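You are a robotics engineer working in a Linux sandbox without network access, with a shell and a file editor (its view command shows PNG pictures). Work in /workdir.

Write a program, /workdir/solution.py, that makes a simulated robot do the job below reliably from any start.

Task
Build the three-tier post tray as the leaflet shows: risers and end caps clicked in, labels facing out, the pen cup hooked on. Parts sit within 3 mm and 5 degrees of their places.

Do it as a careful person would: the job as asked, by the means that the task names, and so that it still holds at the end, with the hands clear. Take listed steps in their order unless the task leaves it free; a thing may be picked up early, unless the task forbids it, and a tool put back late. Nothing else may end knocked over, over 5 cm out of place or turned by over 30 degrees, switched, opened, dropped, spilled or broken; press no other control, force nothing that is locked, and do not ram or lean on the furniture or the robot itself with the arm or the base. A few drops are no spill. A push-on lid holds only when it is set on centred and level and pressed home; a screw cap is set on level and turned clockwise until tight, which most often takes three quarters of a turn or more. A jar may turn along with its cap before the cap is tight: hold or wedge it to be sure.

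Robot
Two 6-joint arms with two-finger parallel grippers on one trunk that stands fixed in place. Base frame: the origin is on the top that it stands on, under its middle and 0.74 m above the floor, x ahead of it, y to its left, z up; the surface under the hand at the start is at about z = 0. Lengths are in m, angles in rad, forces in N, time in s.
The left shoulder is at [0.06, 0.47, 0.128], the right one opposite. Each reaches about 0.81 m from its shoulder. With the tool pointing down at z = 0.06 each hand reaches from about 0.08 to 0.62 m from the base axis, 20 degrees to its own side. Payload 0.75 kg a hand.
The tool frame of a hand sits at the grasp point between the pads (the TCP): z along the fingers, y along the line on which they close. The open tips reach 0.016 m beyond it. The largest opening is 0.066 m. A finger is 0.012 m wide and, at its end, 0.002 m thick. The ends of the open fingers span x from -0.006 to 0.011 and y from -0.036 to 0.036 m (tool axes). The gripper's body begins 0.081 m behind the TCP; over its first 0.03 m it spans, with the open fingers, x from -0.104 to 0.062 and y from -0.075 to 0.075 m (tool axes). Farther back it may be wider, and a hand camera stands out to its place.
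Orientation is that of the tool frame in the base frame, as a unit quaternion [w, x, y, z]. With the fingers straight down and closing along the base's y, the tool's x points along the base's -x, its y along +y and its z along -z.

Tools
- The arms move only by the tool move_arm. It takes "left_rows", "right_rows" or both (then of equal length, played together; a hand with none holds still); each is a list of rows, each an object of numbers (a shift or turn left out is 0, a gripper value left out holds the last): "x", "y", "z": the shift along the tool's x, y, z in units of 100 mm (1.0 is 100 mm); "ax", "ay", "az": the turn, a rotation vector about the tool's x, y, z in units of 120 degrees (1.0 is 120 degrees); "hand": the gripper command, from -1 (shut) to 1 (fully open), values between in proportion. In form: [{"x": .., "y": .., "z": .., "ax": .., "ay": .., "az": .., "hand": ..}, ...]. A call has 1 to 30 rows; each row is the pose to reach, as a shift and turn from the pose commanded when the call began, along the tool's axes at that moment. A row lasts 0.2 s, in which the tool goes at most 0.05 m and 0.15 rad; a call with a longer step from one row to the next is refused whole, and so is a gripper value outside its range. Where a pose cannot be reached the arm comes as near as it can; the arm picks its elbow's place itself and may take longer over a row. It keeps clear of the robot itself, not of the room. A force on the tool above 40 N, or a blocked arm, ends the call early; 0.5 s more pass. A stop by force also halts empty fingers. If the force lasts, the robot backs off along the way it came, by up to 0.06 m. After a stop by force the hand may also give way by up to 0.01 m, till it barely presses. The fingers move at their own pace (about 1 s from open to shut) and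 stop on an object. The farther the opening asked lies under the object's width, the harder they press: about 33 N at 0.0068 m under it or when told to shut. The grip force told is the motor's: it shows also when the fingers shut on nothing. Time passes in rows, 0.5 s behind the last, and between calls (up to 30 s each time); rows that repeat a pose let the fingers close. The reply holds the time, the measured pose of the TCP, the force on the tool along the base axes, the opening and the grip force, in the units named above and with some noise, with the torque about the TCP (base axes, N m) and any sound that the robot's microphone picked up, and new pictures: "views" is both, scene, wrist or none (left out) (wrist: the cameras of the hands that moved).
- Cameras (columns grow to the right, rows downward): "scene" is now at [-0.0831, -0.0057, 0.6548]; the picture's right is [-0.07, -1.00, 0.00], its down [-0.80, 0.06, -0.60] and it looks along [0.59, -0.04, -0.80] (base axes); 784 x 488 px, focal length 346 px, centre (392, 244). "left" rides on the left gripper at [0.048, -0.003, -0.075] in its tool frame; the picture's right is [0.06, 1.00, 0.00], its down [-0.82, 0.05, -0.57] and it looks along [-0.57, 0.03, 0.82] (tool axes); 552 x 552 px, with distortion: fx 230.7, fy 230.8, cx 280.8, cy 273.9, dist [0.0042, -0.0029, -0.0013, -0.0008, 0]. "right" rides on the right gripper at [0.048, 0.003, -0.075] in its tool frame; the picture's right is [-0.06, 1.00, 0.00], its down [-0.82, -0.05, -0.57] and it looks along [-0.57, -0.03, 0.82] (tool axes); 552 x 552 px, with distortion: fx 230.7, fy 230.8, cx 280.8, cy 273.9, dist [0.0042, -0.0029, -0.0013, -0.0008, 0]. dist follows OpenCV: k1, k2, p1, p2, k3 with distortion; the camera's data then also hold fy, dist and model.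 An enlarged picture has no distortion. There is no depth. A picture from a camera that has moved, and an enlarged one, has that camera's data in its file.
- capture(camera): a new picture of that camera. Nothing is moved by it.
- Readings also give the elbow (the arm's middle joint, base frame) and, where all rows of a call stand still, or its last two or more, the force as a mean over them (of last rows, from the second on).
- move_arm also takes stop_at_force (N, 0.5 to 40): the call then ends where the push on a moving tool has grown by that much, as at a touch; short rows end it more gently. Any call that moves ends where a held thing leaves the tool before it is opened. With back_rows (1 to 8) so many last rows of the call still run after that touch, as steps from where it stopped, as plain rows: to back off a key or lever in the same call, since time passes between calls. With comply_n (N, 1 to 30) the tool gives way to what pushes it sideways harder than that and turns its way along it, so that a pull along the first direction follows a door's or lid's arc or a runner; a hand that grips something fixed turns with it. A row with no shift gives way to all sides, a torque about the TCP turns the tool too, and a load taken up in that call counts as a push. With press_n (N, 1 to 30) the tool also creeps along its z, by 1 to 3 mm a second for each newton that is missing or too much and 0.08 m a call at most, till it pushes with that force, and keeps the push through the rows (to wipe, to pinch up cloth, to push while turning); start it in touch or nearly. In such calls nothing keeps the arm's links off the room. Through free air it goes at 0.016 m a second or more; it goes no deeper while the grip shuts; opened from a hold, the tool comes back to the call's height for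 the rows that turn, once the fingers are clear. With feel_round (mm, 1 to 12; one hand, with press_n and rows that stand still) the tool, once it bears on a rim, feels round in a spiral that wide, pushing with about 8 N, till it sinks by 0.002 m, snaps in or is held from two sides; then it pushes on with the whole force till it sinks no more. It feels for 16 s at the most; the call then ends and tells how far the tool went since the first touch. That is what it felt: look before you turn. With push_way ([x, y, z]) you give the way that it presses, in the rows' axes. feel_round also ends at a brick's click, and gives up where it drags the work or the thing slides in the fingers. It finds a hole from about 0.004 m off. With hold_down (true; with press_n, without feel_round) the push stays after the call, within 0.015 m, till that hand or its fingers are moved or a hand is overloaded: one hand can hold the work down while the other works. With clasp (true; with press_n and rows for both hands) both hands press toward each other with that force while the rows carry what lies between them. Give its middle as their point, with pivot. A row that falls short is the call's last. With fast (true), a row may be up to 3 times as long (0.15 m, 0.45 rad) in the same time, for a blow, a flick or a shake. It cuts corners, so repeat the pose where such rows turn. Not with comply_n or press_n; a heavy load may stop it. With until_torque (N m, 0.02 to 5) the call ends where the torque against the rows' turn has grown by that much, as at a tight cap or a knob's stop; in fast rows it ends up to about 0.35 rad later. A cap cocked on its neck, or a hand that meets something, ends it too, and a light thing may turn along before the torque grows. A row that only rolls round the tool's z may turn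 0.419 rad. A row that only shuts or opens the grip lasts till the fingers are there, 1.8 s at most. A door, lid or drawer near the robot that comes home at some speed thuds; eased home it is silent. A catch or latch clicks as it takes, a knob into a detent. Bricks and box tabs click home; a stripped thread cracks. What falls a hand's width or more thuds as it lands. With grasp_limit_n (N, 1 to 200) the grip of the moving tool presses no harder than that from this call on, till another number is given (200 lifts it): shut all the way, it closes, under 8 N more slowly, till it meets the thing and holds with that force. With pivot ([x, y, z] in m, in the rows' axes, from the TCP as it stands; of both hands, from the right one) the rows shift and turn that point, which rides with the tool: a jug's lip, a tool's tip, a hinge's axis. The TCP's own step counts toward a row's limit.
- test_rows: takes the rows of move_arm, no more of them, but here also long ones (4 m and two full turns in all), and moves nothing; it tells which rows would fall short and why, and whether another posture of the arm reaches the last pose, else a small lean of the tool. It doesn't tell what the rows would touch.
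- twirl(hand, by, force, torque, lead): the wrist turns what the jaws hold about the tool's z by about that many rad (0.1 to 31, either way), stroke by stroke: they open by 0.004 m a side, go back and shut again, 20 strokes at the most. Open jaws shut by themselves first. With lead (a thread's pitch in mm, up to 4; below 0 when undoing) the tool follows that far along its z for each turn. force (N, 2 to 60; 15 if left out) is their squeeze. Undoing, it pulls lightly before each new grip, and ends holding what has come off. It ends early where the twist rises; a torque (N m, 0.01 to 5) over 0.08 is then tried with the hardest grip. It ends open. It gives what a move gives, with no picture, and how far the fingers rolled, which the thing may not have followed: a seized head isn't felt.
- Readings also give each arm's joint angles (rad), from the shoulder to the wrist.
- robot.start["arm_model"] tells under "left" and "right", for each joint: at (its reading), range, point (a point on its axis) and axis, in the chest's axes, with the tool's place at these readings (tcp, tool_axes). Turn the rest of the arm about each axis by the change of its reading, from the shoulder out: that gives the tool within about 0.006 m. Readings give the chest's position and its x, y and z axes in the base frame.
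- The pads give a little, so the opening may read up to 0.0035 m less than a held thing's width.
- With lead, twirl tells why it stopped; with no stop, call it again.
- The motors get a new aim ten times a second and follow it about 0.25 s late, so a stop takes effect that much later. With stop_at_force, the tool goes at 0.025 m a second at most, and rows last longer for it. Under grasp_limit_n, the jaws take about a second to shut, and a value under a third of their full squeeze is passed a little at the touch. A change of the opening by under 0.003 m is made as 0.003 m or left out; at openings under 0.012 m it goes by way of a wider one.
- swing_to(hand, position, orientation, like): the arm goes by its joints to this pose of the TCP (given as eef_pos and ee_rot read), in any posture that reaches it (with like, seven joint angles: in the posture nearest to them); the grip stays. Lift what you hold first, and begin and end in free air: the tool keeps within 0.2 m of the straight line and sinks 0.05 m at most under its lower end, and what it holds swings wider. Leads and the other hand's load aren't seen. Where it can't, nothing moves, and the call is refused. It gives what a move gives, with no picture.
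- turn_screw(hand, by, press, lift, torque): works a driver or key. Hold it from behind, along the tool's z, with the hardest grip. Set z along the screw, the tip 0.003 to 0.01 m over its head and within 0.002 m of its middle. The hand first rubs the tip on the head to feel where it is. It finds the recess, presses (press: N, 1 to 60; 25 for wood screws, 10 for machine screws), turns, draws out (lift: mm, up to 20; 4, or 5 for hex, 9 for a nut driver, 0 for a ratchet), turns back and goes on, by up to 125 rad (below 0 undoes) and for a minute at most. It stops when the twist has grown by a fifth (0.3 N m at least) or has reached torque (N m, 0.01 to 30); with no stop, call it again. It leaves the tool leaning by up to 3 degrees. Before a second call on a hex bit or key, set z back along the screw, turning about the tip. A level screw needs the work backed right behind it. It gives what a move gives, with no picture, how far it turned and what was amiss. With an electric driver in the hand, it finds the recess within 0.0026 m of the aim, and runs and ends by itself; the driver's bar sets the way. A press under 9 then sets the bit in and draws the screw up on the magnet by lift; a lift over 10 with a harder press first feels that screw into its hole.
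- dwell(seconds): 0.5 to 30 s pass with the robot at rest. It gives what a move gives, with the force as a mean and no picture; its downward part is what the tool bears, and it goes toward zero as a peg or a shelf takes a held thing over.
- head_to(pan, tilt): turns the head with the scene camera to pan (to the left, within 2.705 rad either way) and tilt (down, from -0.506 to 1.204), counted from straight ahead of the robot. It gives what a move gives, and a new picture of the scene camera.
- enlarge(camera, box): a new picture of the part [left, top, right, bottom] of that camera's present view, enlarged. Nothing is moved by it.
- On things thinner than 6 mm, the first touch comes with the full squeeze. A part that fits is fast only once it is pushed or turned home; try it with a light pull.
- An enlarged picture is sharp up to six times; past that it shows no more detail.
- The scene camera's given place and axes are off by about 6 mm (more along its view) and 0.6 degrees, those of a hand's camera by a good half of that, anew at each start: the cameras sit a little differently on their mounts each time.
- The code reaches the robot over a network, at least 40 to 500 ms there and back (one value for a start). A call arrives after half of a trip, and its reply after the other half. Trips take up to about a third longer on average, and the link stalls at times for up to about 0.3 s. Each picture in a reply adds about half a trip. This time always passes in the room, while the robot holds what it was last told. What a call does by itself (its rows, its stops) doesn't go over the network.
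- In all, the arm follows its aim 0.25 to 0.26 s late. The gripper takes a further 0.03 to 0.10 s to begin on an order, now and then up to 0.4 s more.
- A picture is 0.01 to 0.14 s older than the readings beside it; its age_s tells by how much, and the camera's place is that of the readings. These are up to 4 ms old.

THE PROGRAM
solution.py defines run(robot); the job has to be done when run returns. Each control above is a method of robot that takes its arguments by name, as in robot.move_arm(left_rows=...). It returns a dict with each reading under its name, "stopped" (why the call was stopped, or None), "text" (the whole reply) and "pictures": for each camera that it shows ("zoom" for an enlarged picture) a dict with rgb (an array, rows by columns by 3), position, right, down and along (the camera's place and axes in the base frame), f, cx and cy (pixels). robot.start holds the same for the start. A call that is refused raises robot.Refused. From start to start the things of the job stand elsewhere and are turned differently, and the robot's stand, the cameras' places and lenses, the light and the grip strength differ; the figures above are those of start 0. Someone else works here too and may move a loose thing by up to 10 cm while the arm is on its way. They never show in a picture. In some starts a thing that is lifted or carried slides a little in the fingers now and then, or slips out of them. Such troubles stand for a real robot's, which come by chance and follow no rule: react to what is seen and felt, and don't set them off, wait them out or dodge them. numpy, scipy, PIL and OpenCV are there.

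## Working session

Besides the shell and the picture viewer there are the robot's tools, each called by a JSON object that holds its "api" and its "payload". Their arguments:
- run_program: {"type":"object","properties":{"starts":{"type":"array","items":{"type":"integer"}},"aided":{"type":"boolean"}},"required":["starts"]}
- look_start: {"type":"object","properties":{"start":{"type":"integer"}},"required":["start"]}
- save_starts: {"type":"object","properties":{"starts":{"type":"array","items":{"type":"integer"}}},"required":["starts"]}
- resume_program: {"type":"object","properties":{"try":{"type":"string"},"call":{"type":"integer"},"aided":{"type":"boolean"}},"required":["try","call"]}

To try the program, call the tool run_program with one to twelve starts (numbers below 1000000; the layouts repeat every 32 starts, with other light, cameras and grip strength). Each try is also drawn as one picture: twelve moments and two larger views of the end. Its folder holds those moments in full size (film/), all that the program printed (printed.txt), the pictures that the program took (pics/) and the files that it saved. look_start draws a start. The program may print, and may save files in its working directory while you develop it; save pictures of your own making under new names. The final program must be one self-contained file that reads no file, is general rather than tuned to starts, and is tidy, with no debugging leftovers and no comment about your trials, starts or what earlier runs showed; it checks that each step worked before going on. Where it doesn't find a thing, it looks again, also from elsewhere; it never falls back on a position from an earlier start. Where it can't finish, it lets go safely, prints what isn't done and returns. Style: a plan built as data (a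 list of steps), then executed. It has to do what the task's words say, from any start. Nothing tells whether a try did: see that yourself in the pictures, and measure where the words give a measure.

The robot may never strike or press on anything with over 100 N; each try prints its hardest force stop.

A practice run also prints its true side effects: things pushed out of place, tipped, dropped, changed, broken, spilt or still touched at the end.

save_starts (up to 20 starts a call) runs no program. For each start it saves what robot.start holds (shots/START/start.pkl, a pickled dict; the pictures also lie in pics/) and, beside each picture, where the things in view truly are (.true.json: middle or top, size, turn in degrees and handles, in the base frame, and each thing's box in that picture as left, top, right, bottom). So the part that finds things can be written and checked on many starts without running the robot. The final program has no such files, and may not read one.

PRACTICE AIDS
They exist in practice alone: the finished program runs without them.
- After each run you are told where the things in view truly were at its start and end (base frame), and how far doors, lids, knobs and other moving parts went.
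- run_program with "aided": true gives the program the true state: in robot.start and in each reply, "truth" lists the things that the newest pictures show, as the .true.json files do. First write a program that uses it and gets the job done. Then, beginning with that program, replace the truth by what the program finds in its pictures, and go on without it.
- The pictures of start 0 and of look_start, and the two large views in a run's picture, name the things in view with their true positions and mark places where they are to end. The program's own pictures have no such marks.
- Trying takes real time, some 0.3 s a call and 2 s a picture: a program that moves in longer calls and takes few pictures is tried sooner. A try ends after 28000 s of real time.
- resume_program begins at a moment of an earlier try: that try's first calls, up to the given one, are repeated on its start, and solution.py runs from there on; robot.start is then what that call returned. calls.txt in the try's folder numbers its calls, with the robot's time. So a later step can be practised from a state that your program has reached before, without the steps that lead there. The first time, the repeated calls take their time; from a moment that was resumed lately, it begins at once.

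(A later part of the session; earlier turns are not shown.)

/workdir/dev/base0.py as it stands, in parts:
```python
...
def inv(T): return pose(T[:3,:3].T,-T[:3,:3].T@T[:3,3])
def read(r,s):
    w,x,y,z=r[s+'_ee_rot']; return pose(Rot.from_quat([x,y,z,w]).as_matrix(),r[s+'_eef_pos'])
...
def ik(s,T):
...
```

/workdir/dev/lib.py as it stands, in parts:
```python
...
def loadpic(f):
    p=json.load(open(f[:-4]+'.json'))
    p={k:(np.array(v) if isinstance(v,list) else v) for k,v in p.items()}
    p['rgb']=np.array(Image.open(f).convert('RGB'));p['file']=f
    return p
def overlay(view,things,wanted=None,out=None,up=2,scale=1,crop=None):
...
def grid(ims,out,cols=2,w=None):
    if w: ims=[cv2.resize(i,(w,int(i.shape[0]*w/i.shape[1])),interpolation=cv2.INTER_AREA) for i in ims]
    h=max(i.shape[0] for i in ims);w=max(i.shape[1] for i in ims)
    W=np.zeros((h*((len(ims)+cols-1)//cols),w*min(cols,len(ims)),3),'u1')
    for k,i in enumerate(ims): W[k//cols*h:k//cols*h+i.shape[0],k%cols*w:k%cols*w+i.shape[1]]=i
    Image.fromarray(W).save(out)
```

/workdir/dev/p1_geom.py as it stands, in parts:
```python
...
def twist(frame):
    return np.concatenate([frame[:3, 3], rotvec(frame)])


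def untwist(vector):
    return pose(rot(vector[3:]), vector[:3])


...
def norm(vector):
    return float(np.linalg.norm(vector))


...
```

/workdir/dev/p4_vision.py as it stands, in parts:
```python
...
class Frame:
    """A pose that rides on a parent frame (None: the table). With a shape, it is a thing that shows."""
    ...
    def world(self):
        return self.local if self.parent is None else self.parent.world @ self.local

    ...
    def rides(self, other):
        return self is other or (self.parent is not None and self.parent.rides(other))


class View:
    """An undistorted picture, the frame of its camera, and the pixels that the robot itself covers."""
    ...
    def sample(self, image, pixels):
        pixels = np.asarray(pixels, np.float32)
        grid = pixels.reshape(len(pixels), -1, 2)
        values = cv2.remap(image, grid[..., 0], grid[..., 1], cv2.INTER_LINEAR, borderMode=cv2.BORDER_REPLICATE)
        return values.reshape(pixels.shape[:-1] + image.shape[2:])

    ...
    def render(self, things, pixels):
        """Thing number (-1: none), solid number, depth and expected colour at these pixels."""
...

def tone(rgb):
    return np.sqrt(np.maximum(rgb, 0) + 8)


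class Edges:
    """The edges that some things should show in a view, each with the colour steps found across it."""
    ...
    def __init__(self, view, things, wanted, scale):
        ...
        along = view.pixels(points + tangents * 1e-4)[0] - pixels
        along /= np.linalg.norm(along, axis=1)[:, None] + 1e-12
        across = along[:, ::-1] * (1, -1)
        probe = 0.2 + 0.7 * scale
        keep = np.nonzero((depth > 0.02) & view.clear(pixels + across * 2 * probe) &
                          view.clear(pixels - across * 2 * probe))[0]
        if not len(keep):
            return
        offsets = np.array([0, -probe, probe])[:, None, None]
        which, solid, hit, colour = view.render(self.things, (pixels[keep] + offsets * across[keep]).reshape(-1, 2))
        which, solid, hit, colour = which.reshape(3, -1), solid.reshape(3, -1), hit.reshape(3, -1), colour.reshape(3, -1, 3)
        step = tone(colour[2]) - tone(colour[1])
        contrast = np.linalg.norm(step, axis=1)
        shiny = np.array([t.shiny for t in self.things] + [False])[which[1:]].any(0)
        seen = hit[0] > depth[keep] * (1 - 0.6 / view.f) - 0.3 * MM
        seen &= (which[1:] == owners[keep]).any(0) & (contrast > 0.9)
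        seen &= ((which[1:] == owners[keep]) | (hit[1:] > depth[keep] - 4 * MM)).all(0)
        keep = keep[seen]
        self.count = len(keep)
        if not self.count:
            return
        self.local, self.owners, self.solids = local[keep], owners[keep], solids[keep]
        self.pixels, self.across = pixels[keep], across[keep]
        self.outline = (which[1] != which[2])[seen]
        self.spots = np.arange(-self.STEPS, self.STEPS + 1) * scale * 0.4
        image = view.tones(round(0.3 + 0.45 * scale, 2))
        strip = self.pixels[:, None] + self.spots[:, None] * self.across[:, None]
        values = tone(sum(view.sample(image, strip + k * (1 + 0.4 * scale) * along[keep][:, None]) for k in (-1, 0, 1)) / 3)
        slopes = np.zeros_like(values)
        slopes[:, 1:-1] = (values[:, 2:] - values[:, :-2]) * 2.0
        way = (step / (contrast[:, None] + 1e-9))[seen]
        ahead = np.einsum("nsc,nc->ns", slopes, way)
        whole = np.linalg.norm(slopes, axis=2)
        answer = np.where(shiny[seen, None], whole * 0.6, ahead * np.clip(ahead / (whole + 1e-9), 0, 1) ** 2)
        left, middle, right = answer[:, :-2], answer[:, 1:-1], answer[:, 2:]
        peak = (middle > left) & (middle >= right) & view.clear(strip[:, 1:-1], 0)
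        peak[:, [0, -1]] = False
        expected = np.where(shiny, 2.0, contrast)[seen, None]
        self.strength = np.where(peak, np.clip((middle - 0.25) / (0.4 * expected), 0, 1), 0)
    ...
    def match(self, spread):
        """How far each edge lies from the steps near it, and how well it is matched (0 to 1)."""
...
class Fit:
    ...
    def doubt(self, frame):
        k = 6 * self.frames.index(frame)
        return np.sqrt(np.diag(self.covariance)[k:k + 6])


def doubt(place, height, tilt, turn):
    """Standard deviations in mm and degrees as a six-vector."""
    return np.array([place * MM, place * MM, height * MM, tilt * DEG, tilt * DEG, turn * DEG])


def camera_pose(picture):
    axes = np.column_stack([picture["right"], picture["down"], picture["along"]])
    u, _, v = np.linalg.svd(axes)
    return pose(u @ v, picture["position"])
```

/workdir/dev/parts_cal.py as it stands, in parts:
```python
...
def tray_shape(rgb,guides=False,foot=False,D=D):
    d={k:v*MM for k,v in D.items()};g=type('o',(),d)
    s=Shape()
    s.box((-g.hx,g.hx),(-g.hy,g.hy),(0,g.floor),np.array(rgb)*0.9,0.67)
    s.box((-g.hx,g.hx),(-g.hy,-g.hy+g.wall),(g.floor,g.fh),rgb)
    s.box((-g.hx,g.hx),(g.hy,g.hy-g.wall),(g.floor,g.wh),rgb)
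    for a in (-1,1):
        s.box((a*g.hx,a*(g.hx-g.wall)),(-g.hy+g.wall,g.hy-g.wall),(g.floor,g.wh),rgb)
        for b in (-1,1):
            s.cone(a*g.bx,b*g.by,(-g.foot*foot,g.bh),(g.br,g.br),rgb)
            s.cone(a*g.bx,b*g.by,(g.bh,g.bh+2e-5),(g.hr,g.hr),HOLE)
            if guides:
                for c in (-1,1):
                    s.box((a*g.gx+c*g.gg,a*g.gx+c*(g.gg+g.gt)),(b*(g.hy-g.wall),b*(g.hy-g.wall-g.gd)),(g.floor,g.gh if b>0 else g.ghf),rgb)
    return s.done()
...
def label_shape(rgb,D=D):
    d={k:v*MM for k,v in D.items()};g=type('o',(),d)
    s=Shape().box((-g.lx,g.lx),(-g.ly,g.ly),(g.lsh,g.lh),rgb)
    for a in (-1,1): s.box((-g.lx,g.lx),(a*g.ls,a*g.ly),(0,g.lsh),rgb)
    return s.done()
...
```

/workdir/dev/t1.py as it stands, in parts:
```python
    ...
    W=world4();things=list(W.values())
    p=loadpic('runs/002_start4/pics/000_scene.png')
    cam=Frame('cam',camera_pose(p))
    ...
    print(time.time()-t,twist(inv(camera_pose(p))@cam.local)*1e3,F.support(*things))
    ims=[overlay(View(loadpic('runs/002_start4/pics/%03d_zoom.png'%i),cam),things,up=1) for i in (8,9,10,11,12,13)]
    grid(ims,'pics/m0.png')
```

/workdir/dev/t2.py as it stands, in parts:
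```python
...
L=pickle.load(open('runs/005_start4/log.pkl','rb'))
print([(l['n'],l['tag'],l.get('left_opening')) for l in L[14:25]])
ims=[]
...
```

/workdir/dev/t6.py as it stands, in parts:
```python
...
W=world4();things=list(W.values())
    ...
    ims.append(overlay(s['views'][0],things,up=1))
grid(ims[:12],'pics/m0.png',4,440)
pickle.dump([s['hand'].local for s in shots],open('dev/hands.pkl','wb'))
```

```bash
cd /workdir; cat > dev/t7.py <<'EOF'
exec(open('/workdir/dev/t6.py').read().split("ims=[]")[0])
for s,T in zip(shots,pickle.load(open('dev/hands.pkl','rb'))): s['hand'].local=T
shots=[s for s in shots if s['l']['tag']!='fing' or s['l']['left_opening']>.06]
p=loadpic('runs/002_start4/pics/000_scene.png')
cam=Frame('cam',camera_pose(p)@untwist(np.array([ 1.64,-8.56,1.05,-7.71,2.34,-5.26])*1e-3))
shots.append(dict(hand=cam,read=camera_pose(p),views=[View(loadpic('runs/002_start4/pics/%03d_zoom.png'%i),cam) for i in range(8,15)],f='scene'))
def builder(n):
    if n in('black','blue','orange'): return lambda D:tray_shape(dict(black=BLACK,blue=BLUE,orange=ORANGE)[n],n=='orange',n=='black',D)
    if n in LABEL_RGB: return lambda D:label_shape(LABEL_RGB[n],D)
    if n in('rack','stand','cup'): return globals()[n+'_shape']
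    if n[0]=='d': return divider_shape
    return riser_shape if int(n[1:])<8 else cap_shape
if os.path.exists('dev/D.pkl'):
    D1,Ls=pickle.load(open('dev/D.pkl','rb'));D.update(D1)
    for f,T in zip(things+[s['hand'] for s in shots],Ls): f.local=T
exec(sys.argv[1] if len(sys.argv)>1 else '')
keys=[k for k in D if k not in('row','pitch','dp','dz','foot')]
def moved(s0,s1,pts,sol):
    out=pts.copy();nb=len(s0.low);b=sol<nb;i=sol[b]
    out[b]=s1.low[i]+(pts[b]-s0.low[i])/(s0.high[i]-s0.low[i])*(s1.high[i]-s1.low[i])
    c0,c1=s0.cones[sol[~b]-nb],s1.cones[sol[~b]-nb];p=pts[~b]
    t=(p[:,2]-c0[:,2])/(c0[:,3]-c0[:,2]);d=p[:,:2]-c0[:,:2];d/=np.linalg.norm(d,axis=1)[:,None]
    out[~b]=np.column_stack([c1[:,:2]+d*(c1[:,4]+t*(c1[:,5]-c1[:,4]))[:,None],c1[:,2]+t*(c1[:,3]-c1[:,2])])
    return out
free={f:doubt(1.5,0.01,0,1) for f in main}
free[W['black']]=doubt(1.5,1,0,1);free[W['rack']]=free[W['stand']]=doubt(.3,0,0,0.01)
for i in range(12): free[W['r%d'%i]]=doubt(.3,.5,0,0)
for i in (-1,1): free[W['d%d'%i]]=doubt(.5,.5,1,0.3)
for s in shots: free[s['hand']]=doubt(10,10,3,3)
frames=list(free);db=np.concatenate([free[f] for f in frames]+[np.full(len(keys),3e-3)]);loose=db>0
for scale in (3,3,2,2,1.5,1.5,1,1,1,1):
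    for n,f in W.items(): f.shape=builder(n)(D)
    alt={}
    for n,f in W.items():
        alt[n]=[]
        for j,k in enumerate(keys):
            s1=builder(n)({**D,k:D[k]+.01})
            if not(np.array_equal(s1.low,f.shape.low) and np.array_equal(s1.high,f.shape.high) and np.array_equal(s1.cones,f.shape.cones)): alt[n].append((j,s1))
    H=np.diag(1/np.maximum(db,1e-9)**2);g=np.zeros(len(db));qs=[]
    for s in shots:
        for v in s['views']:
            sc=scale*(1 if v.f<300 else 1.6)
            E=Edges(v,things,things,sc)
            points,pixels,depth,gap,quality=E.match(1.3*sc)
            slant=-((pixels-v.centre)*E.across).sum(1)/v.f
            push=np.column_stack([E.across,slant])@v.camera.world[:3,:3].T*(v.f/depth[:,None])
            J=np.zeros((E.count,len(db)))
            for k,fr in enumerate(frames):
                mv=np.array([t.rides(fr) for t in E.things],int)[E.owners]-v.camera.rides(fr)
                if mv.any():
                    w=fr.world;J[:,6*k:6*k+3]=push@w[:3,:3]*mv[:,None];J[:,6*k+3:6*k+6]=np.cross(points-w[:3,3],push)@w[:3,:3]*mv[:,None]
            for o,t in enumerate(E.things):
                m=np.nonzero(E.owners==o)[0]
                for j,s1 in alt[t.name]:
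                    J[m,6*len(frames)+j]=((moved(t.shape,s1,E.local[m],E.solids[m])-E.local[m])@t.world[:3,:3].T*push[m]).sum(1)/1e-5
            w=E.trust*quality/(quality+.15)*np.minimum(E.strength.max(1)*2,1)/sc**2
            H+=J.T*w@J;g+=J.T@(w*gap);qs.append(quality.mean())
    x=np.zeros(len(db));x[loose]=np.linalg.solve(H[np.ix_(loose,loose)],g[loose])
    for k,fr in enumerate(frames): fr.local=fr.local@untwist(x[6*k:6*k+6])
    for j,k in enumerate(keys): D[k]+=x[6*len(frames)+j]*1e3
    print(scale,np.mean(qs))
sd=np.sqrt(np.diag(np.linalg.inv(H[np.ix_(loose,loose)])))[-len(keys):]*1e3
print(' '.join('%s=%.2f(%.2f)'%(k,D[k],s) for k,s in zip(keys,sd)))
for f in things: print(f.name,twist(f.local)*np.repeat([1e3,1/DEG],3))
pickle.dump((D,[f.local for f in things+[s['hand'] for s in shots]]),open('dev/D.pkl','wb'))
for n,f in W.items(): f.shape=builder(n)(D)
grid([overlay(v,things,up=1,scale=1.5) for v in shots[-1]['views'][:6]],'pics/m0.png')
EOF
rm -f dev/D.pkl; time python3 dev/t7.py
```

```text
runs/005_start4/pics/021_left.png [array([ 0.  ,  0.  , -0.  , -0.  ,  0.  , -0.01]), np.float64(0.9286)]
runs/005_start4/pics/047_right.png [array([ 0.,  0., -0., -0., -0., -0.]), np.float64(0.9714)]
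runs/005_start36/pics/021_left.png [array([-0.01, -0.  ,  0.  , -0.  , -0.  ,  0.  ]), np.float64(0.8857)]
runs/005_start36/pics/048_right.png [array([-0., -0.,  0.,  0., -0.,  0.]), np.float64(0.9286)]
3 0.7618177648771645
3 0.8030399255159563
2 0.7366525957055469
2 0.7445131774544771
1.5 0.6834135805804266
1.5 0.6879971068881485
1 0.577235736275737
1 0.5855314413096697
1 0.5907487248827817
1 0.5938338807184472
hx=112.94(0.07) hy=79.77(0.05) wall=2.53(0.02) floor=0.23(0.04) wh=30.37(0.05) fh=20.69(0.06) br=9.71(0.02) bx=122.18(0.08) by=62.09(0.05) bh=31.23(0.06) hr=4.11(0.04) gx=36.93(0.09) gg=3.51(0.12) gt=1.59(0.18) gd=6.25(0.14) gh=31.05(0.35) ghf=21.34(0.30) rr=7.82(0.02) rl=54.84(0.13) pr=3.30(0.04) pl=10.61(0.13) pt=1.92(0.15) ptr=1.79(0.07) rkx=130.27(0.09) rky=40.09(0.04) rkh=15.42(0.07) rko=0.01(0.09) cr=9.82(0.02) ch=9.58(0.11) cc=4.93(0.11) ctr=7.07(0.05) lx=26.74(0.03) ly=4.02(0.02) lh=27.78(0.08) ls=4.03(0.03) lsh=0.03(0.06) cx=21.33(0.04) cy=25.31(0.06) cz=68.85(0.09) cw=2.06(0.07) ccr=2.29(0.09) hkx=18.46(0.11) hky=30.10(0.06) hkt=0.02(0.14) hkd=17.59(0.38) hkz=68.57(0.11) hkw=2.78(0.16) dl=75.54(0.10) dt=1.51(0.02) dh=42.88(0.36) bx0=-59.34(0.09) bx1=25.51(0.08) bhy=129.80(0.10) bz=4.55(0.08) rlx=-46.53(0.08) rlt=1.69(0.03) rlh=27.82(0.13) rly=124.78(0.17) sy=59.64(0.17) sg=1.60(0.20) st=4.18(0.20) sh=17.50(0.17)
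black [309.32 105.61   2.79   0.     0.    -3.96]
blue [416.49 370.09  -0.02  -0.    -0.   -91.69]
orange [ 504.57 -324.23   -0.01    0.      0.    -77.84]
rack [259.15 360.45   0.     0.     0.    -0.01]
r0 [ 23.86 112.49  15.61   0.     0.     0.  ]
r1 [24.11 67.66 15.33  0.    0.    0.  ]
r2 [24.14 22.54 15.39  0.    0.    0.  ]
r3 [ 24.05 -22.52  15.4    0.     0.     0.  ]
r4 [ 24.09 -67.58  15.27   0.     0.     0.  ]
r5 [  24.05 -112.56   15.21    0.      0.      0.  ]
r6 [-24.12 112.65  15.74   0.     0.     0.  ]
r7 [-24.05  67.65  15.47   0.     0.     0.  ]
r8 [-23.95  22.56  15.8    0.     0.     0.  ]
r9 [-24.02 -22.58  15.95   0.     0.     0.  ]
r10 [-24.01 -67.55  15.85   0.     0.     0.  ]
r11 [ -24.02 -112.57   15.88    0.      0.      0.  ]
stand [ 273.27 -249.94    0.      0.      0.      0.01]
d-1 [-16.33   0.06   6.02   0.07   1.17  -0.01]
d1 [14.43  0.09  5.87  0.11  1.46  0.01]
green [ 333.85 -117.     -0.01   -0.     -0.   -152.91]
yellow [ 159.73 -115.23    0.01    0.      0.     82.3 ]
red [ 194.79 -333.97    0.01    0.      0.     69.3 ]
cup [558.35 -37.9    0.01   0.     0.    83.73]
real	0m39.074s
user	0m55.932s
sys	0m1.687s
```

View /workdir/pics/m0.png

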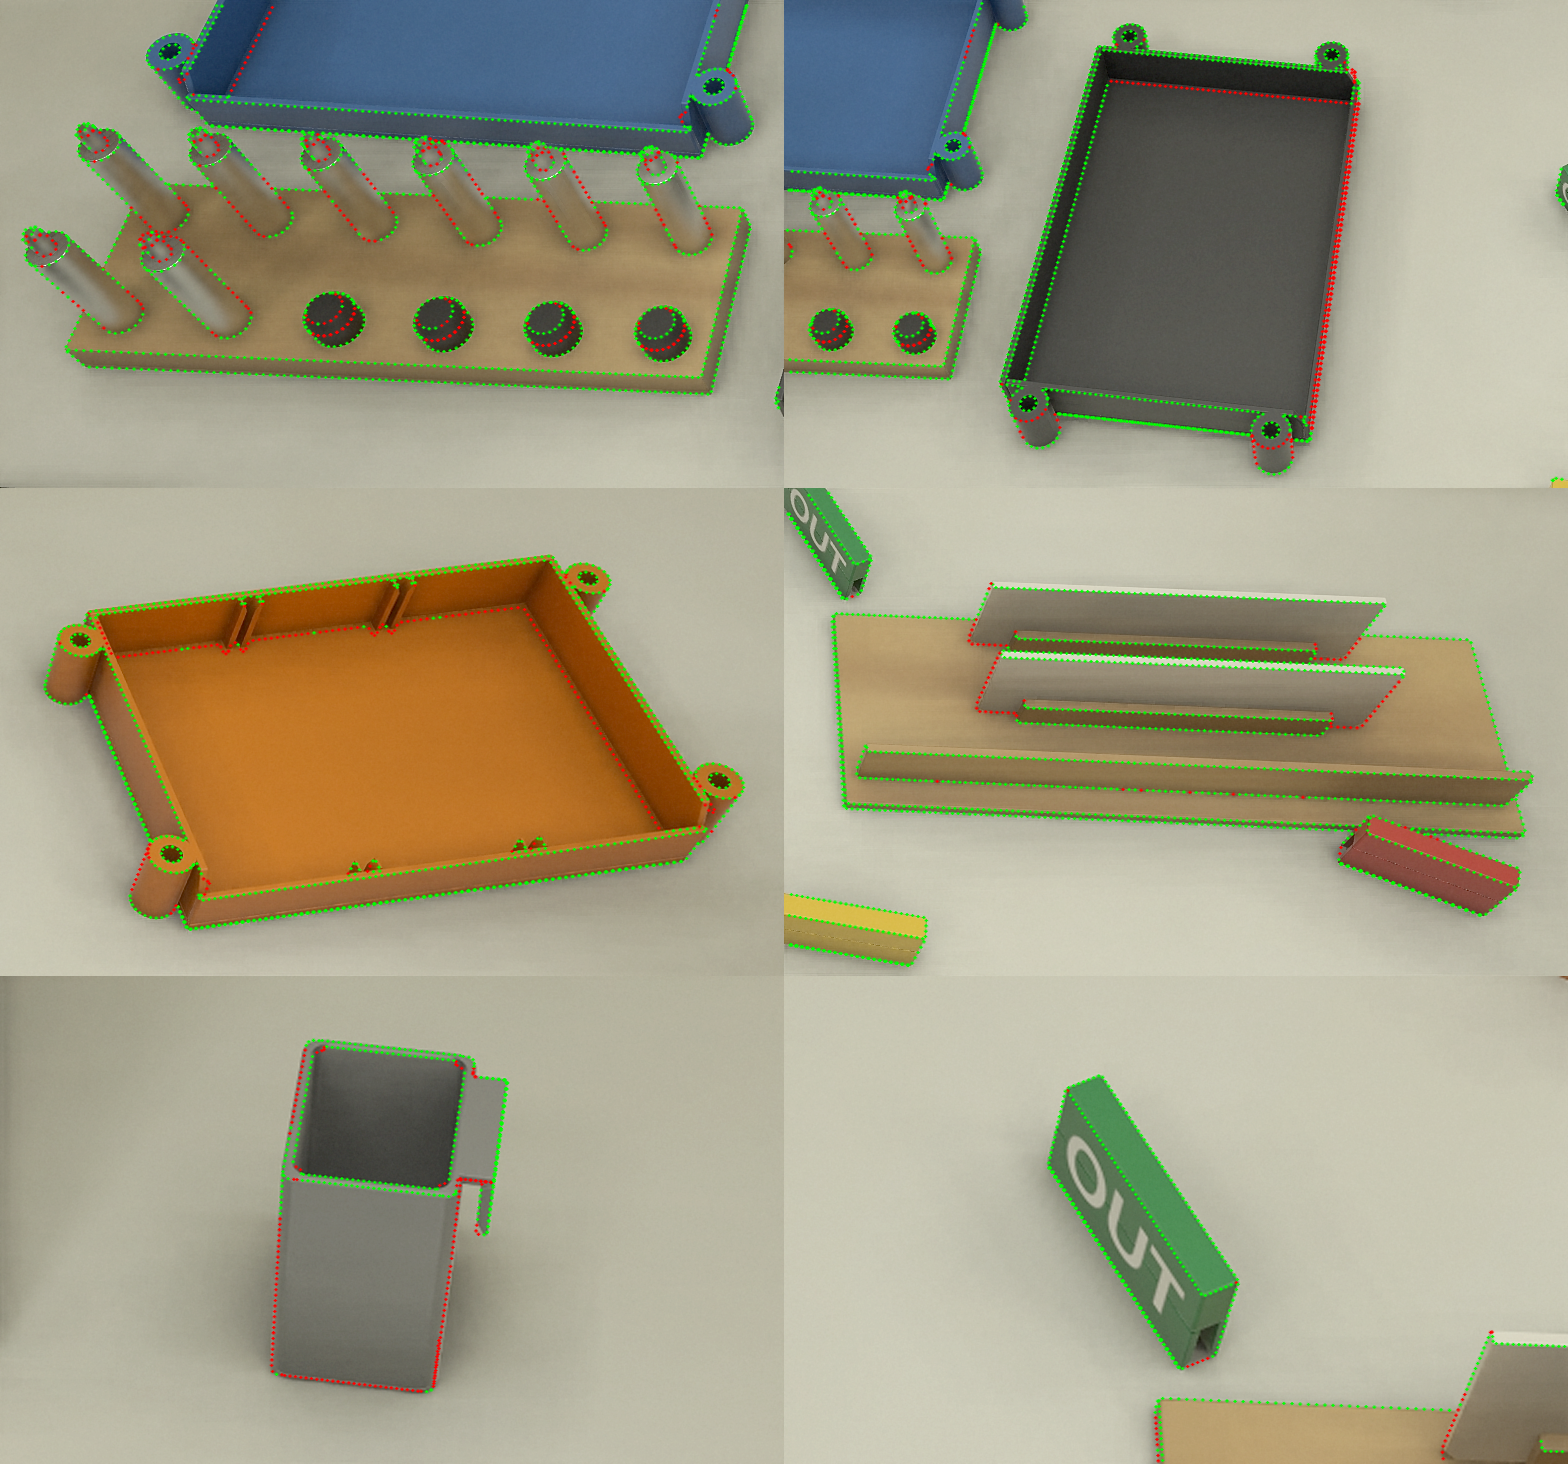

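```bash
cd /workdir; python3 - <<'EOF'
s=open('dev/p4_vision.py').read()
a=s.index("        offsets = np.array([0, -probe, probe])");b=s.index("        keep = keep[seen]")
s=s[:a]+'''        offsets = np.array([-0.1, 0.1, -probe, probe])[:, None, None]
        which, solid, hit, colour = view.render(self.things, (pixels[keep] + offsets * across[keep]).reshape(-1, 2))
        which, solid, hit = which.reshape(4, -1), solid.reshape(4, -1), hit.reshape(4, -1)
        colour = tone(colour).reshape(4, -1, 3)
        step = colour[3] - colour[2]
        contrast = np.linalg.norm(step, axis=1)
        shiny = np.array([t.shiny for t in self.things] + [False])[which[2:]].any(0)
        mine = which == owners[keep]
        seen = (hit[:2] > depth[keep] * (1 - 2 / view.f) - 0.3 * MM).all(0)
        seen &= (mine[:2] & (solid[:2] == solids[keep])).any(0) & mine[2:].any(0)
        seen &= (((colour[1] - colour[0]) * step).sum(1) > 0.6 * contrast) & (contrast > 0.9)
        seen &= (mine[2:] | (hit[2:] > depth[keep] - 4 * MM)).all(0)
'''+s[b:]
s=s.replace("self.outline = (which[1] != which[2])[seen]","self.outline = (which[0] != which[1])[seen]")
s=s.replace('''        values = tone(sum(view.sample(image, strip + k * (1 + 0.4 * scale) * along[keep][:, None]) for k in (-1, 0, 1)) / 3)
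        slopes = np.zeros_like(values)
        slopes[:, 1:-1] = (values[:, 2:] - values[:, :-2]) * 2.0
''','''        values = sum(view.sample(image, strip + k * (1 + 0.4 * scale) * along[keep][:, None]) for k in (-1, 0, 1)) / 3
        middle = values[:, self.STEPS - 5:self.STEPS + 6].mean(1, keepdims=True)
        values=(values/middle.clip(1))**GAM*middle/GAM
        slopes = np.zeros_like(values)
        slopes[:, 1:-1] = (values[:, 2:] - values[:, :-2]) / tone(middle)
''')
s=s.replace("def tone(","GAM=1.0\ndef tone(")
open('dev/p4_vision.py','w').write(s)
s=open('dev/parts_cal.py').read()
s=s.replace("s.box((-g.hx,g.hx),(-g.hy,g.hy),(0,g.floor)","s.box((-g.hx,g.hx),(-g.hy,g.hy),(g.z0,g.floor)")
s=s.replace("D=dict(","D=dict(z0=0,")
open('dev/parts_cal.py','w').write(s)
EOF
python3 dev/t7.py "D.update(floor=3,ls=2.3,lsh=13,hkt=2,hkw=2)" | tail -25 | head -6;  python3 dev/t7.py "GAM=2.2" | tail -25 | head -6
```

```text
1 0.6537548148705973
z0=-0.25(0.07) hx=112.83(0.07) hy=79.74(0.05) wall=2.94(0.03) floor=3.80(0.09) wh=31.33(0.07) fh=21.24(0.08) br=9.81(0.03) bx=122.10(0.08) by=62.08(0.05) bh=31.72(0.07) hr=4.35(0.04) gx=36.97(0.10) gg=3.55(0.13) gt=1.56(0.20) gd=5.72(0.18) gh=31.74(0.39) ghf=21.75(0.33) rr=7.82(0.03) rl=55.09(0.20) pr=3.10(0.05) pl=11.47(0.14) pt=-0.90(3.00) ptr=0.34(3.00) rkx=130.27(0.09) rky=40.13(0.04) rkh=15.65(0.08) rko=0.08(0.10) cr=9.85(0.03) ch=10.14(0.16) cc=4.72(0.14) ctr=6.94(0.05) lx=26.79(0.03) ly=4.06(0.02) lh=27.83(0.08) ls=2.01(3.00) lsh=0.94(0.43) cx=21.18(0.06) cy=25.39(0.06) cz=69.31(0.10) cw=1.91(0.08) ccr=2.15(0.09) hkx=17.90(0.15) hky=30.27(0.09) hkt=2.50(0.34) hkd=18.19(0.39) hkz=69.42(0.14) hkw=2.83(0.16) dl=75.60(0.11) dt=1.43(0.02) dh=42.66(0.37) bx0=-59.38(0.09) bx1=25.58(0.09) bhy=129.90(0.10) bz=4.53(0.09) rlx=-46.59(0.09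) rlt=1.69(0.03) rlh=27.96(0.14) rly=124.77(0.17) sy=59.69(0.15) sg=1.62(0.20) st=4.17(0.20) sh=17.58(0.18)
black [309.18 105.75   3.06   0.     0.    -3.95]
blue [416.52 370.08  -0.01  -0.    -0.   -91.69]
orange [ 504.68 -324.13   -0.02    0.      0.    -77.85]
rack [259.05 360.56   0.     0.     0.    -0.01]
1 0.6289195021300976
z0=-0.33(0.07) hx=113.00(0.07) hy=79.98(0.05) wall=2.96(0.03) floor=3.48(0.09) wh=32.20(0.07) fh=22.05(0.08) br=9.99(0.03) bx=122.25(0.08) by=62.14(0.05) bh=32.38(0.08) hr=4.72(0.04) gx=37.05(0.10) gg=3.59(0.13) gt=1.47(0.20) gd=5.94(0.19) gh=32.38(0.40) ghf=22.22(0.33) rr=7.79(0.03) rl=55.51(0.22) pr=3.64(0.05) pl=10.23(0.14) pt=-0.90(3.00) ptr=0.34(3.00) rkx=130.35(0.09) rky=40.19(0.04) rkh=16.12(0.08) rko=0.05(0.10) cr=10.10(0.03) ch=10.58(0.28) cc=4.98(0.14) ctr=6.95(0.06) lx=26.88(0.03) ly=4.12(0.02) lh=28.41(0.10) ls=2.01(3.00) lsh=0.10(0.12) cx=21.32(0.06) cy=25.45(0.06) cz=69.89(0.10) cw=1.82(0.08) ccr=2.00(0.09) hkx=17.97(0.15) hky=30.31(0.09) hkt=2.69(0.34) hkd=18.50(0.38) hkz=70.05(0.14) hkw=3.03(0.17) dl=75.62(0.11) dt=1.28(0.02) dh=43.11(0.37) bx0=-59.34(0.09) bx1=25.69(0.09) bhy=129.90(0.10) bz=5.13(0.11) rlx=-46.61(0.08) rlt=1.73(0.03) rlh=28.78(0.15) rly=124.71(0.17) sy=59.77(0.14) sg=1.66(0.19) st=4.17(0.19) sh=18.43(0.18)
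black [309.26 105.54   2.91   0.     0.    -3.94]
blue [416.64 369.98  -0.    -0.    -0.   -91.72]
orange [ 504.77 -324.04   -0.03    0.      0.    -77.83]
rack [259.1  360.5    0.     0.     0.    -0.01]
```

```bash
cd /workdir; cat > dev/t8.py <<'EOF'
exec(open('/workdir/dev/t6.py').read().split("ims=[]")[0])
import importlib.util
import base0 as b0
shots=[s for s in shots if s['l']['tag']!='fing' or s['l']['left_opening']>.06]
D1,Ls=pickle.load(open('dev/D.pkl','rb'))
for s,T in zip(shots,Ls[len(things):]):
    q=b0.ik(s['h'],s['read']);qt=b0.ik(s['h'],T);qc=b0.ik(s['h'],s['l']['cmd'][s['h']])
    print(s['f'][9:],q,'err',np.round((qt-q)*1e3,1),'lag',np.round((q-qc)*1e3))
EOF
python3 dev/t8.py | tail -52
```

```text
start4/pics/001_left.png [ 0.68 -0.03  1.7  -0.01  1.48 -0.21] err [-11.8   6.3  -9.2   7.3  25.7  28. ] lag [-5.  2. -3. -6.  7.  8.]
start4/pics/002_left.png [ 0.91  0.3   1.43 -0.01  1.43  0.01] err [-8.9  2.9 -5.1  6.1 25.1 31.3] lag [-3. -0. -0. -7. 14. -3.]
start4/pics/003_left.png [ 0.74  0.41  1.45 -0.01  1.28 -0.15] err [-11.8   4.7  -9.    9.5  26.9  26.4] lag [  5.  -4. -13.  -8.  18.  10.]
start4/pics/005_left.png [ 1.09  0.08  1.96 -0.01  1.11  0.2 ] err [-12.9  -0.3   0.4   6.9  22.9  27.7] lag [ -0.  14.   1. -10.  -0.   4.]
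start4/pics/006_left.png [ 1.26  0.18  1.88 -0.21  0.74  0.49] err [ 7.6 -9.2  6.5 -4.8 34.4 64.6] lag [ -7.   4.   3.   0.  13. -12.]
start4/pics/007_left.png [ 0.89  0.36  1.68  0.01  0.52 -0.02] err [-11.4   2.2  -5.6  16.2  27.9  22.9] lag [-2.  9. -5. -7. 16. -0.]
start4/pics/009_left.png [ 0.92  0.32  1.43 -0.01  1.42  1.21] err [-7.   5.9 -9.1  7.9 24.8 32.5] lag [ 8. 21.  6. -8.  5. -3.]
start4/pics/010_left.png [ 0.92  0.32  1.43 -0.01  1.41  2.31] err [ -8.6   7.8 -12.8   8.8  22.6  31.4] lag [ 5. 21.  2. -8.  2. -6.]
start4/pics/012_left.png [ 0.79  0.1   1.41 -0.01  1.66 -0.11] err [-10.    4.9  -8.3   6.5  25.9  29.2] lag [ 8. 18.  7. -8.  2.  6.]
start4/pics/013_left.png [ 0.79  0.09  1.56 -0.01  1.5  -1.41] err [-13.3   7.7 -10.9   5.   24.5  25.9] lag [ 8. 14. -7. -8.  3.  6.]
start4/pics/015_left.png [ 0.68 -0.18  2.1  -0.01  1.22 -0.83] err [-14.8   5.2  -6.9   5.4  23.3  25.8] lag [ 5.  6. -8. -6.  8. -6.]
start4/pics/016_left.png [ 0.67 -0.18  2.11 -0.    1.22  0.67] err [-10.2   2.5  -3.6   7.4  20.8  30.8] lag [ 1.  7. -4. -4.  3. -5.]
start4/pics/018_left.png [ 0.21 -0.36  2.28 -0.    1.22  0.21] err [-16.8   4.9  -5.3  14.5  18.1  20.6] lag [ 25.  17.  -4.  -1. -10.  22.]
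start4/pics/019_left.png [ 0.79 -0.2   2.36 -0.01  0.99  0.8 ] err [-13.6   2.7  -4.9   8.5  24.6  26.6] lag [ 2. -1.  2. -6.  2.  5.]
start4/pics/021_left.png [ 1.09 -0.43  2.44 -0.01  1.14  1.1 ] err [-16.8   0.6  -0.8   8.7  20.9  22.9] lag [-6.  6. -1. -9. -4. -3.]
start4/pics/023_left.png [ 1.09 -0.43  2.44 -0.01  1.14  1.1 ] err [-17.3   0.3  -1.4   9.2  22.   22.3] lag [-6.  6. -0. -9. -5. -3.]
start4/pics/033_left.png [ 0.48 -0.68  2.26 -0.01  1.58  0.47] err [-17.9   6.1  -4.2  10.2  18.3  21.7] lag [13.  0.  7. -5.  5. 10.]
start4/pics/034_right.png [ 0.33  0.38  1.31 -0.    1.46  0.03] err [-12.8   4.9 -11.   24.4  18.4 -29.6] lag [-3. -6.  5. -5.  8.  5.]
start4/pics/035_right.png [ 0.33  0.43  1.45 -0.    1.26  0.03] err [-11.4   4.5 -11.4  22.4  20.3 -28. ] lag [ -2.  -1. -12.  -5.   9.   6.]
start4/pics/037_right.png [ 0.33  0.42  1.38 -0.01  1.37 -1.46] err [-13.4   5.2 -12.   19.9  15.  -28.9] lag [-2. 23.  1. -6.  3. 11.]
start4/pics/038_right.png [ 0.72  0.52  1.15 -0.02  1.19  0.02] err [-12.5   4.4 -10.5  23.8  19.9 -28.7] lag [ -1.  -0.  12. -11.   5.  -5.]
start4/pics/041_right.png [ 0.91  0.41  1.57 -0.02  1.19  0.46] err [-14.   -3.1   0.6  26.2  13.4 -33.1] lag [ -5.  21.  -4. -19.   3.   1.]
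start4/pics/043_right.png [ 1.06  0.44  1.25 -0.04  1.16  0.08] err [-12.5  -1.3   1.6  21.8  12.4 -29.3] lag [  2.  -7.  32. -20.  -5.  16.]
start4/pics/044_right.png [ 0.79 -0.05  2.08 -0.01  1.12 -0.77] err [-13.7  -1.8  -0.   17.1  11.4 -26.5] lag [  3.  11.  -9. -11.   7.  10.]
start4/pics/046_right.png [ 0.79 -0.05  2.08 -0.01  1.11  0.79] err [-12.3   0.8  -2.4  23.1  13.6 -28.8] lag [  4.   7.  -0. -14.  -3.   3.]
start4/pics/047_right.png [ 1.29  0.17  1.94 -0.02  1.04 -0.11] err [-10.4  -2.9   3.5  14.9  13.4 -22.6] lag [ -2.  -1.  11. -21.   6.  19.]
start36/pics/001_left.png [ 0.68 -0.04  1.7  -0.    1.48 -0.21] err [-11.5   8.8 -11.4   7.5  30.3  27.2] lag [ -2. -10.  -6.  -3.   7.  11.]
start36/pics/002_left.png [ 0.91  0.3   1.44 -0.01  1.42  0.01] err [-9.4  6.3 -9.9  7.5 31.6 29.7] lag [-1. -3.  9. -5.  3. -4.]
start36/pics/003_left.png [ 0.74  0.41  1.46 -0.01  1.27 -0.16] err [-11.8   7.1 -11.5   9.   29.7  24.1] lag [ 2. -2. -5. -5.  4.  4.]
start36/pics/005_left.png [ 1.08  0.08  1.96 -0.01  1.12  0.18] err [-11.8   2.6  -3.7   7.9  28.5  27.6] lag [-13.  11.  -7.  -7.   7. -11.]
start36/pics/006_left.png [ 1.18  0.18  1.92 -0.22  0.75  0.57] err [-15.9  -0.1  -0.9  23.8  24.9  11.4] lag [-92.   5.  41.  -1.  24.  68.]
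start36/pics/007_left.png [ 0.97  0.34  1.76 -0.05  0.54  0.05] err [-18.4  -0.1  -8.7  18.8  29.3  12.4] lag [ 81. -12.  72. -68.  31.  69.]
start36/pics/009_left.png [ 1.01  0.3   1.51 -0.03  1.44  1.24] err [ -9.7   7.  -10.5  12.8  27.1  28.8] lag [ 97.  -4.  78. -26.  31.  27.]
start36/pics/010_left.png [ 1.01  0.3   1.49 -0.02  1.45  2.34] err [-9.4  3.9 -6.8 10.6 16.4 29.2] lag [ 93.  -4.  66. -23.  39.  22.]
start36/pics/012_left.png [ 0.89  0.09  1.44 -0.03  1.72 -0.07] err [-10.1   6.5  -9.1   6.6  29.3  27.6] lag [109.  10.  36. -35.  56.  40.]
start36/pics/013_left.png [ 0.89  0.07  1.6  -0.03  1.55 -1.37] err [-10.6   6.5  -8.8  -1.   24.3  28.1] lag [101.  -4.  33. -33.  54.  47.]
start36/pics/015_left.png [ 0.77 -0.21  2.13 -0.04  1.3  -0.79] err [-13.5   6.9  -7.8   1.5  26.   27.1] lag [103. -28.  18. -42.  86.  39.]
start36/pics/016_left.png [ 0.77 -0.22  2.13 -0.04  1.3   0.71] err [-13.4   6.2  -6.7  11.7  24.6  25.4] lag [ 99. -36.  24. -40.  85.  40.]
start36/pics/018_left.png [ 0.26 -0.43  2.28 -0.06  1.33  0.21] err [-13.6   9.6  -8.   11.4  21.5  24.8] lag [ 76. -47.  -9. -62.  98.  28.]
start36/pics/019_left.png [ 0.89 -0.27  2.37 -0.04  1.1   0.84] err [-16.4   3.3  -4.6  11.5  24.1  21.7] lag [ 95. -65.  20. -37. 111.  49.]
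start36/pics/021_left.png [ 1.22 -0.48  2.44 -0.01  1.26  1.16] err [-21.4   0.3   1.   10.9  20.7  17.1] lag [120. -41.  -6. -11. 124.  59.]
start36/pics/023_left.png [ 1.22 -0.48  2.44 -0.01  1.26  1.16] err [-22.2  -0.2  -0.2  12.3  22.9  16.1] lag [120. -41.  -6. -11. 123.  60.]
start36/pics/033_left.png [ 0.62 -0.71  2.23 -0.05  1.7   0.55] err [-23.9   7.8  -5.5  11.4  20.5  14.7] lag [154. -27. -25. -48. 120.  84.]
start36/pics/034_right.png [ 0.18  0.32  1.33 -0.01  1.45  0.05] err [-15.2   6.9 -10.6  27.5  16.7 -31.9] lag [-147.  -62.   29.   -7.   -0.   23.]
start36/pics/036_right.png [ 0.18  0.37  1.48 -0.01  1.24  0.05] err [-14.8   4.7  -8.8  28.6  17.  -32.4] lag [-147.  -67.   25.   -7.   -7.   21.]
start36/pics/037_right.png [ 0.18  0.36  1.42 -0.    1.35 -1.46] err [-13.4   6.4  -8.7  20.9  11.1 -28.7] lag [-152.  -41.   36.   -5.   -8.   16.]
start36/pics/039_right.png [ 0.58  0.48  1.16 -0.04  1.18  0.04] err [ -6.6 -12.1  22.   11.4 -11.2 -18.7] lag [-149.  -47.   26.  -29.    1.   18.]
start36/pics/041_right.png [ 0.76  0.37  1.57 -0.04  1.19  0.49] err [-12.6  -1.1   0.4  23.7  10.5 -28.9] lag [-148.  -23.    4.  -40.    2.   33.]
start36/pics/044_right.png [ 0.91  0.42  1.24 -0.07  1.17  0.1 ] err [-14.    0.1   0.4  23.4  10.5 -31.4] lag [-142.  -32.   19.  -51.    3.   38.]
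start36/pics/045_right.png [ 0.65 -0.09  2.08 -0.03  1.12 -0.74] err [-13.2  -0.9  -1.4  18.7  12.3 -26.4] lag [-135.  -35.   -2.  -30.    4.   47.]
start36/pics/047_right.png [ 0.65 -0.1   2.09 -0.03  1.12  0.82] err [-11.3  -0.2   0.6  23.7   9.9 -27.4] lag [-135.  -39.    6.  -35.    2.   37.]
start36/pics/048_right.png [ 1.15  0.15  1.96 -0.06  1.03 -0.07] err [-12.2  -2.8   2.7  17.4  13.2 -25. ] lag [-143.  -27.   24.  -58.   -2.   68.]
```

```bash
cd /workdir; python3 - <<'EOF'
import pickle,numpy as np
L=pickle.load(open('runs/005_start36/log.pkl','rb'))
base=set(L[0])
for l in L:
    if l['tag']=='zoom': continue
    print(l['n'],l['t'],l['left_eef_pos'],np.round(l['cmd']['left'][:3,3],3),l['right_eef_pos'],np.round(l['cmd']['right'][:3,3],3),l['stopped'],{k:l[k] for k in set(l)-base})
print(L[4]['text'])
EOF
cat runs/005_start36/pics/000_right.json; grep -c . runs/005_start36/calls.txt
```

```text
1 2.5 [0.33, 0.2519, 0.2048] [0.33 0.25 0.2 ] [0.2861, 0.0086, 0.2094] [0.286 0.009 0.21 ] None {}
2 4.5 [0.3292, 0.1235, 0.1484] [0.33 0.12 0.15] [0.2866, 0.0084, 0.2094] [0.286 0.009 0.21 ] None {}
3 6.2 [0.4005, 0.1594, 0.0925] [0.4  0.16 0.09] [0.2876, 0.0082, 0.2094] [0.286 0.009 0.21 ] None {}
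4 8.5 [0.2251, 0.1624, 0.0882] [0.22 0.16 0.09] [0.2875, 0.0082, 0.2094] [0.286 0.009 0.21 ] None {}
5 10.4 [0.2517, 0.084, 0.0728] [0.22 0.05 0.09] [0.3059, -0.0097, 0.2148] [0.286 0.009 0.21 ] None {}
6 12.5 [0.3555, 0.0503, 0.0668] [0.4  0.05 0.09] [0.3553, -0.0341, 0.2198] [0.286 0.009 0.21 ] stopped in row 7 (right hand): the arm was blocked (hand on the other arm); the commanded pose is now the measured one {'stops so far': 1, 'stopped in row 7 (right hand)': 'the arm was blocked (hand on the other arm); the commanded pose is now the measured one'}
7 15.9 [0.2848, 0.1206, 0.1299] [0.33 0.12 0.15] [0.3575, -0.0343, 0.2198] [0.286 0.009 0.21 ] None {'stops so far': 1}
8 18.9 [0.2869, 0.1199, 0.1334] [0.33 0.12 0.15] [0.3575, -0.0343, 0.2198] [0.286 0.009 0.21 ] None {'stops so far': 1}
9 23.7 [0.294, 0.1891, 0.2366] [0.33 0.2  0.25] [0.3575, -0.0343, 0.2198] [0.286 0.009 0.21 ] None {'stops so far': 1}
10 27.1 [0.2946, 0.1925, 0.1924] [0.33 0.2  0.2 ] [0.3575, -0.0343, 0.2198] [0.286 0.009 0.21 ] None {'stops so far': 1}
11 29.5 [0.253, 0.2923, 0.1338] [0.283 0.293 0.13 ] [0.3574, -0.0342, 0.2198] [0.286 0.009 0.21 ] None {'stops so far': 1}
12 33.0 [0.2523, 0.2944, 0.134] [0.283 0.293 0.13 ] [0.3574, -0.0342, 0.2197] [0.286 0.009 0.21 ] None {'stops so far': 1}
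13 35.0 [0.2653, 0.4272, 0.1434] [0.283 0.428 0.13 ] [0.3574, -0.0342, 0.2196] [0.286 0.009 0.21 ] None {'stops so far': 1}
14 37.0 [0.2059, 0.3012, 0.0813] [0.235 0.293 0.07 ] [0.3574, -0.0342, 0.2196] [0.286 0.009 0.21 ] None {'stops so far': 1}
16 39.1 [0.1228, 0.3046, 0.1102] [0.15  0.293 0.1  ] [0.3573, -0.0341, 0.2196] [0.286 0.009 0.21 ] None {'stops so far': 1}
17 41.3 [0.1227, 0.3045, 0.1102] [0.15  0.293 0.1  ] [0.3573, -0.0341, 0.2196] [0.286 0.009 0.21 ] None {'stops so far': 1}
19 44.2 [0.1224, 0.3044, 0.1102] [0.15  0.293 0.1  ] [0.3573, -0.0341, 0.2196] [0.286 0.009 0.21 ] None {'stops so far': 1}
21 46.9 [0.122, 0.3046, 0.1101] [0.15  0.293 0.1  ] [0.3573, -0.0341, 0.2196] [0.286 0.009 0.21 ] None {'stops so far': 1}
23 49.6 [0.1221, 0.3047, 0.1101] [0.15  0.293 0.1  ] [0.3573, -0.0341, 0.2196] [0.286 0.009 0.21 ] None {'stops so far': 1}
25 51.9 [0.176, 0.3998, 0.2125] [0.2 0.4 0.2] [0.3573, -0.0341, 0.2196] [0.286 0.009 0.21 ] None {'stops so far': 1}
26 55.1 [0.176, 0.3998, 0.2126] [0.2 0.4 0.2] [0.5093, -0.3892, 0.1696] [ 0.5  -0.32  0.15] None {'stops so far': 1, "right joints allow a turn about the tool's z of": [2.967, -2.967]}
27 56.7 [0.176, 0.3998, 0.2126] [0.2 0.4 0.2] [0.5142, -0.3881, 0.1036] [ 0.5  -0.32  0.08] None {'stops so far': 1, "right joints allow a turn about the tool's z of": [2.967, -2.967]}
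28 60.3 [0.176, 0.3998, 0.2126] [0.2 0.4 0.2] [0.5104, -0.3908, 0.128] [ 0.5  -0.32  0.12] None {'stops so far': 1, "right joints allow a turn about the tool's z of": [4.363, -1.571]}
29 63.3 [0.176, 0.3998, 0.2126] [0.2 0.4 0.2] [0.5277, -0.1749, 0.1572] [ 0.48 -0.1   0.14] None {'stops so far': 1, "right joints allow a turn about the tool's z of": [2.967, -2.967]}
31 65.8 [0.176, 0.3998, 0.2126] [0.2 0.4 0.2] [0.3878, -0.1666, 0.0794] [ 0.334 -0.117  0.07 ] None {'stops so far': 1, "right joints allow a turn about the tool's z of": [2.443, -3.491]}
33 68.2 [0.176, 0.3998, 0.2126] [0.2 0.4 0.2] [0.3981, -0.0533, 0.1607] [0.33 0.   0.15] None {'stops so far': 1, "right joints allow a turn about the tool's z of": [2.967, -3.142]}
34 70.8 [0.1761, 0.3998, 0.2126] [0.2 0.4 0.2] [0.3114, -0.2855, 0.1112] [ 0.28 -0.25  0.1 ] None {'stops so far': 1, "right joints allow a turn about the tool's z of": [3.665, -2.269]}
35 74.6 [0.1761, 0.3998, 0.2126] [0.2 0.4 0.2] [0.31, -0.2874, 0.1099] [ 0.28 -0.25  0.1 ] None {'stops so far': 1, "right joints allow a turn about the tool's z of": [2.094, -3.84]}
36 78.0 [0.1761, 0.3998, 0.2126] [0.2 0.4 0.2] [0.2163, -0.1421, 0.064] [ 0.16  -0.115  0.06 ] None {'stops so far': 1, "right joints allow a turn about the tool's z of": [3.142, -2.967]}
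t: 10.4
left_eef_pos: [0.2517, 0.084, 0.0728]
left_ee_rot: [0.157, 0.358, 0.919, -0.058]
left_force: [2.2, 30.8, -4.6]
left_mean force: [1.49, 29.47, -5.51]
left_moment: [-2.99, 0.73, 1.02]
left_opening: 0.0659
left_grip_force: 0.0
left_joint angles: [1.176, 0.178, 0.0, 1.922, -0.215, 0.749, 0.569]
left_elbow: [0.1029, 0.3669, 0.4129]
right_eef_pos: [0.3059, -0.0097, 0.2148]
right_ee_rot: [-0.004, 0.016, 1.0, -0.024]
right_force: [0.3, -16.0, 6.4]
right_mean force: [0.22, -16.14, 6.74]
right_moment: [0.54, -0.07, 0.4]
right_opening: 0.062
right_grip_force: 0.2
right_joint angles: [1.086, 0.792, 0.0, 0.372, -0.016, 2.023, 1.108]
right_elbow: [0.179, -0.244, 0.296]
left joints allow a turn about the tool's z of: [3.491, -2.443]
chest position: [-0.0002, 0.0003, 0.1282]
chest axes: [[1.0, 0.0, 0.0], [0.0, 1.0, 0.0], [0.0, 0.0, 1.0]]
head pan, tilt: [0.016, 1.011]
{"position": [0.2394, 0.0134, 0.2848], "right": [0.0465, 0.9987, -0.0191], "down": [0.823, -0.0275, 0.5674], "along": [0.5661, -0.0421, -0.8232], "f": 230.7, "cx": 280.8, "cy": 273.9, "fy": 230.8, "dist": [0.0042, -0.0029, -0.0013, -0.0008, 0], "model": "radial", "age_s": 0.135}37
```

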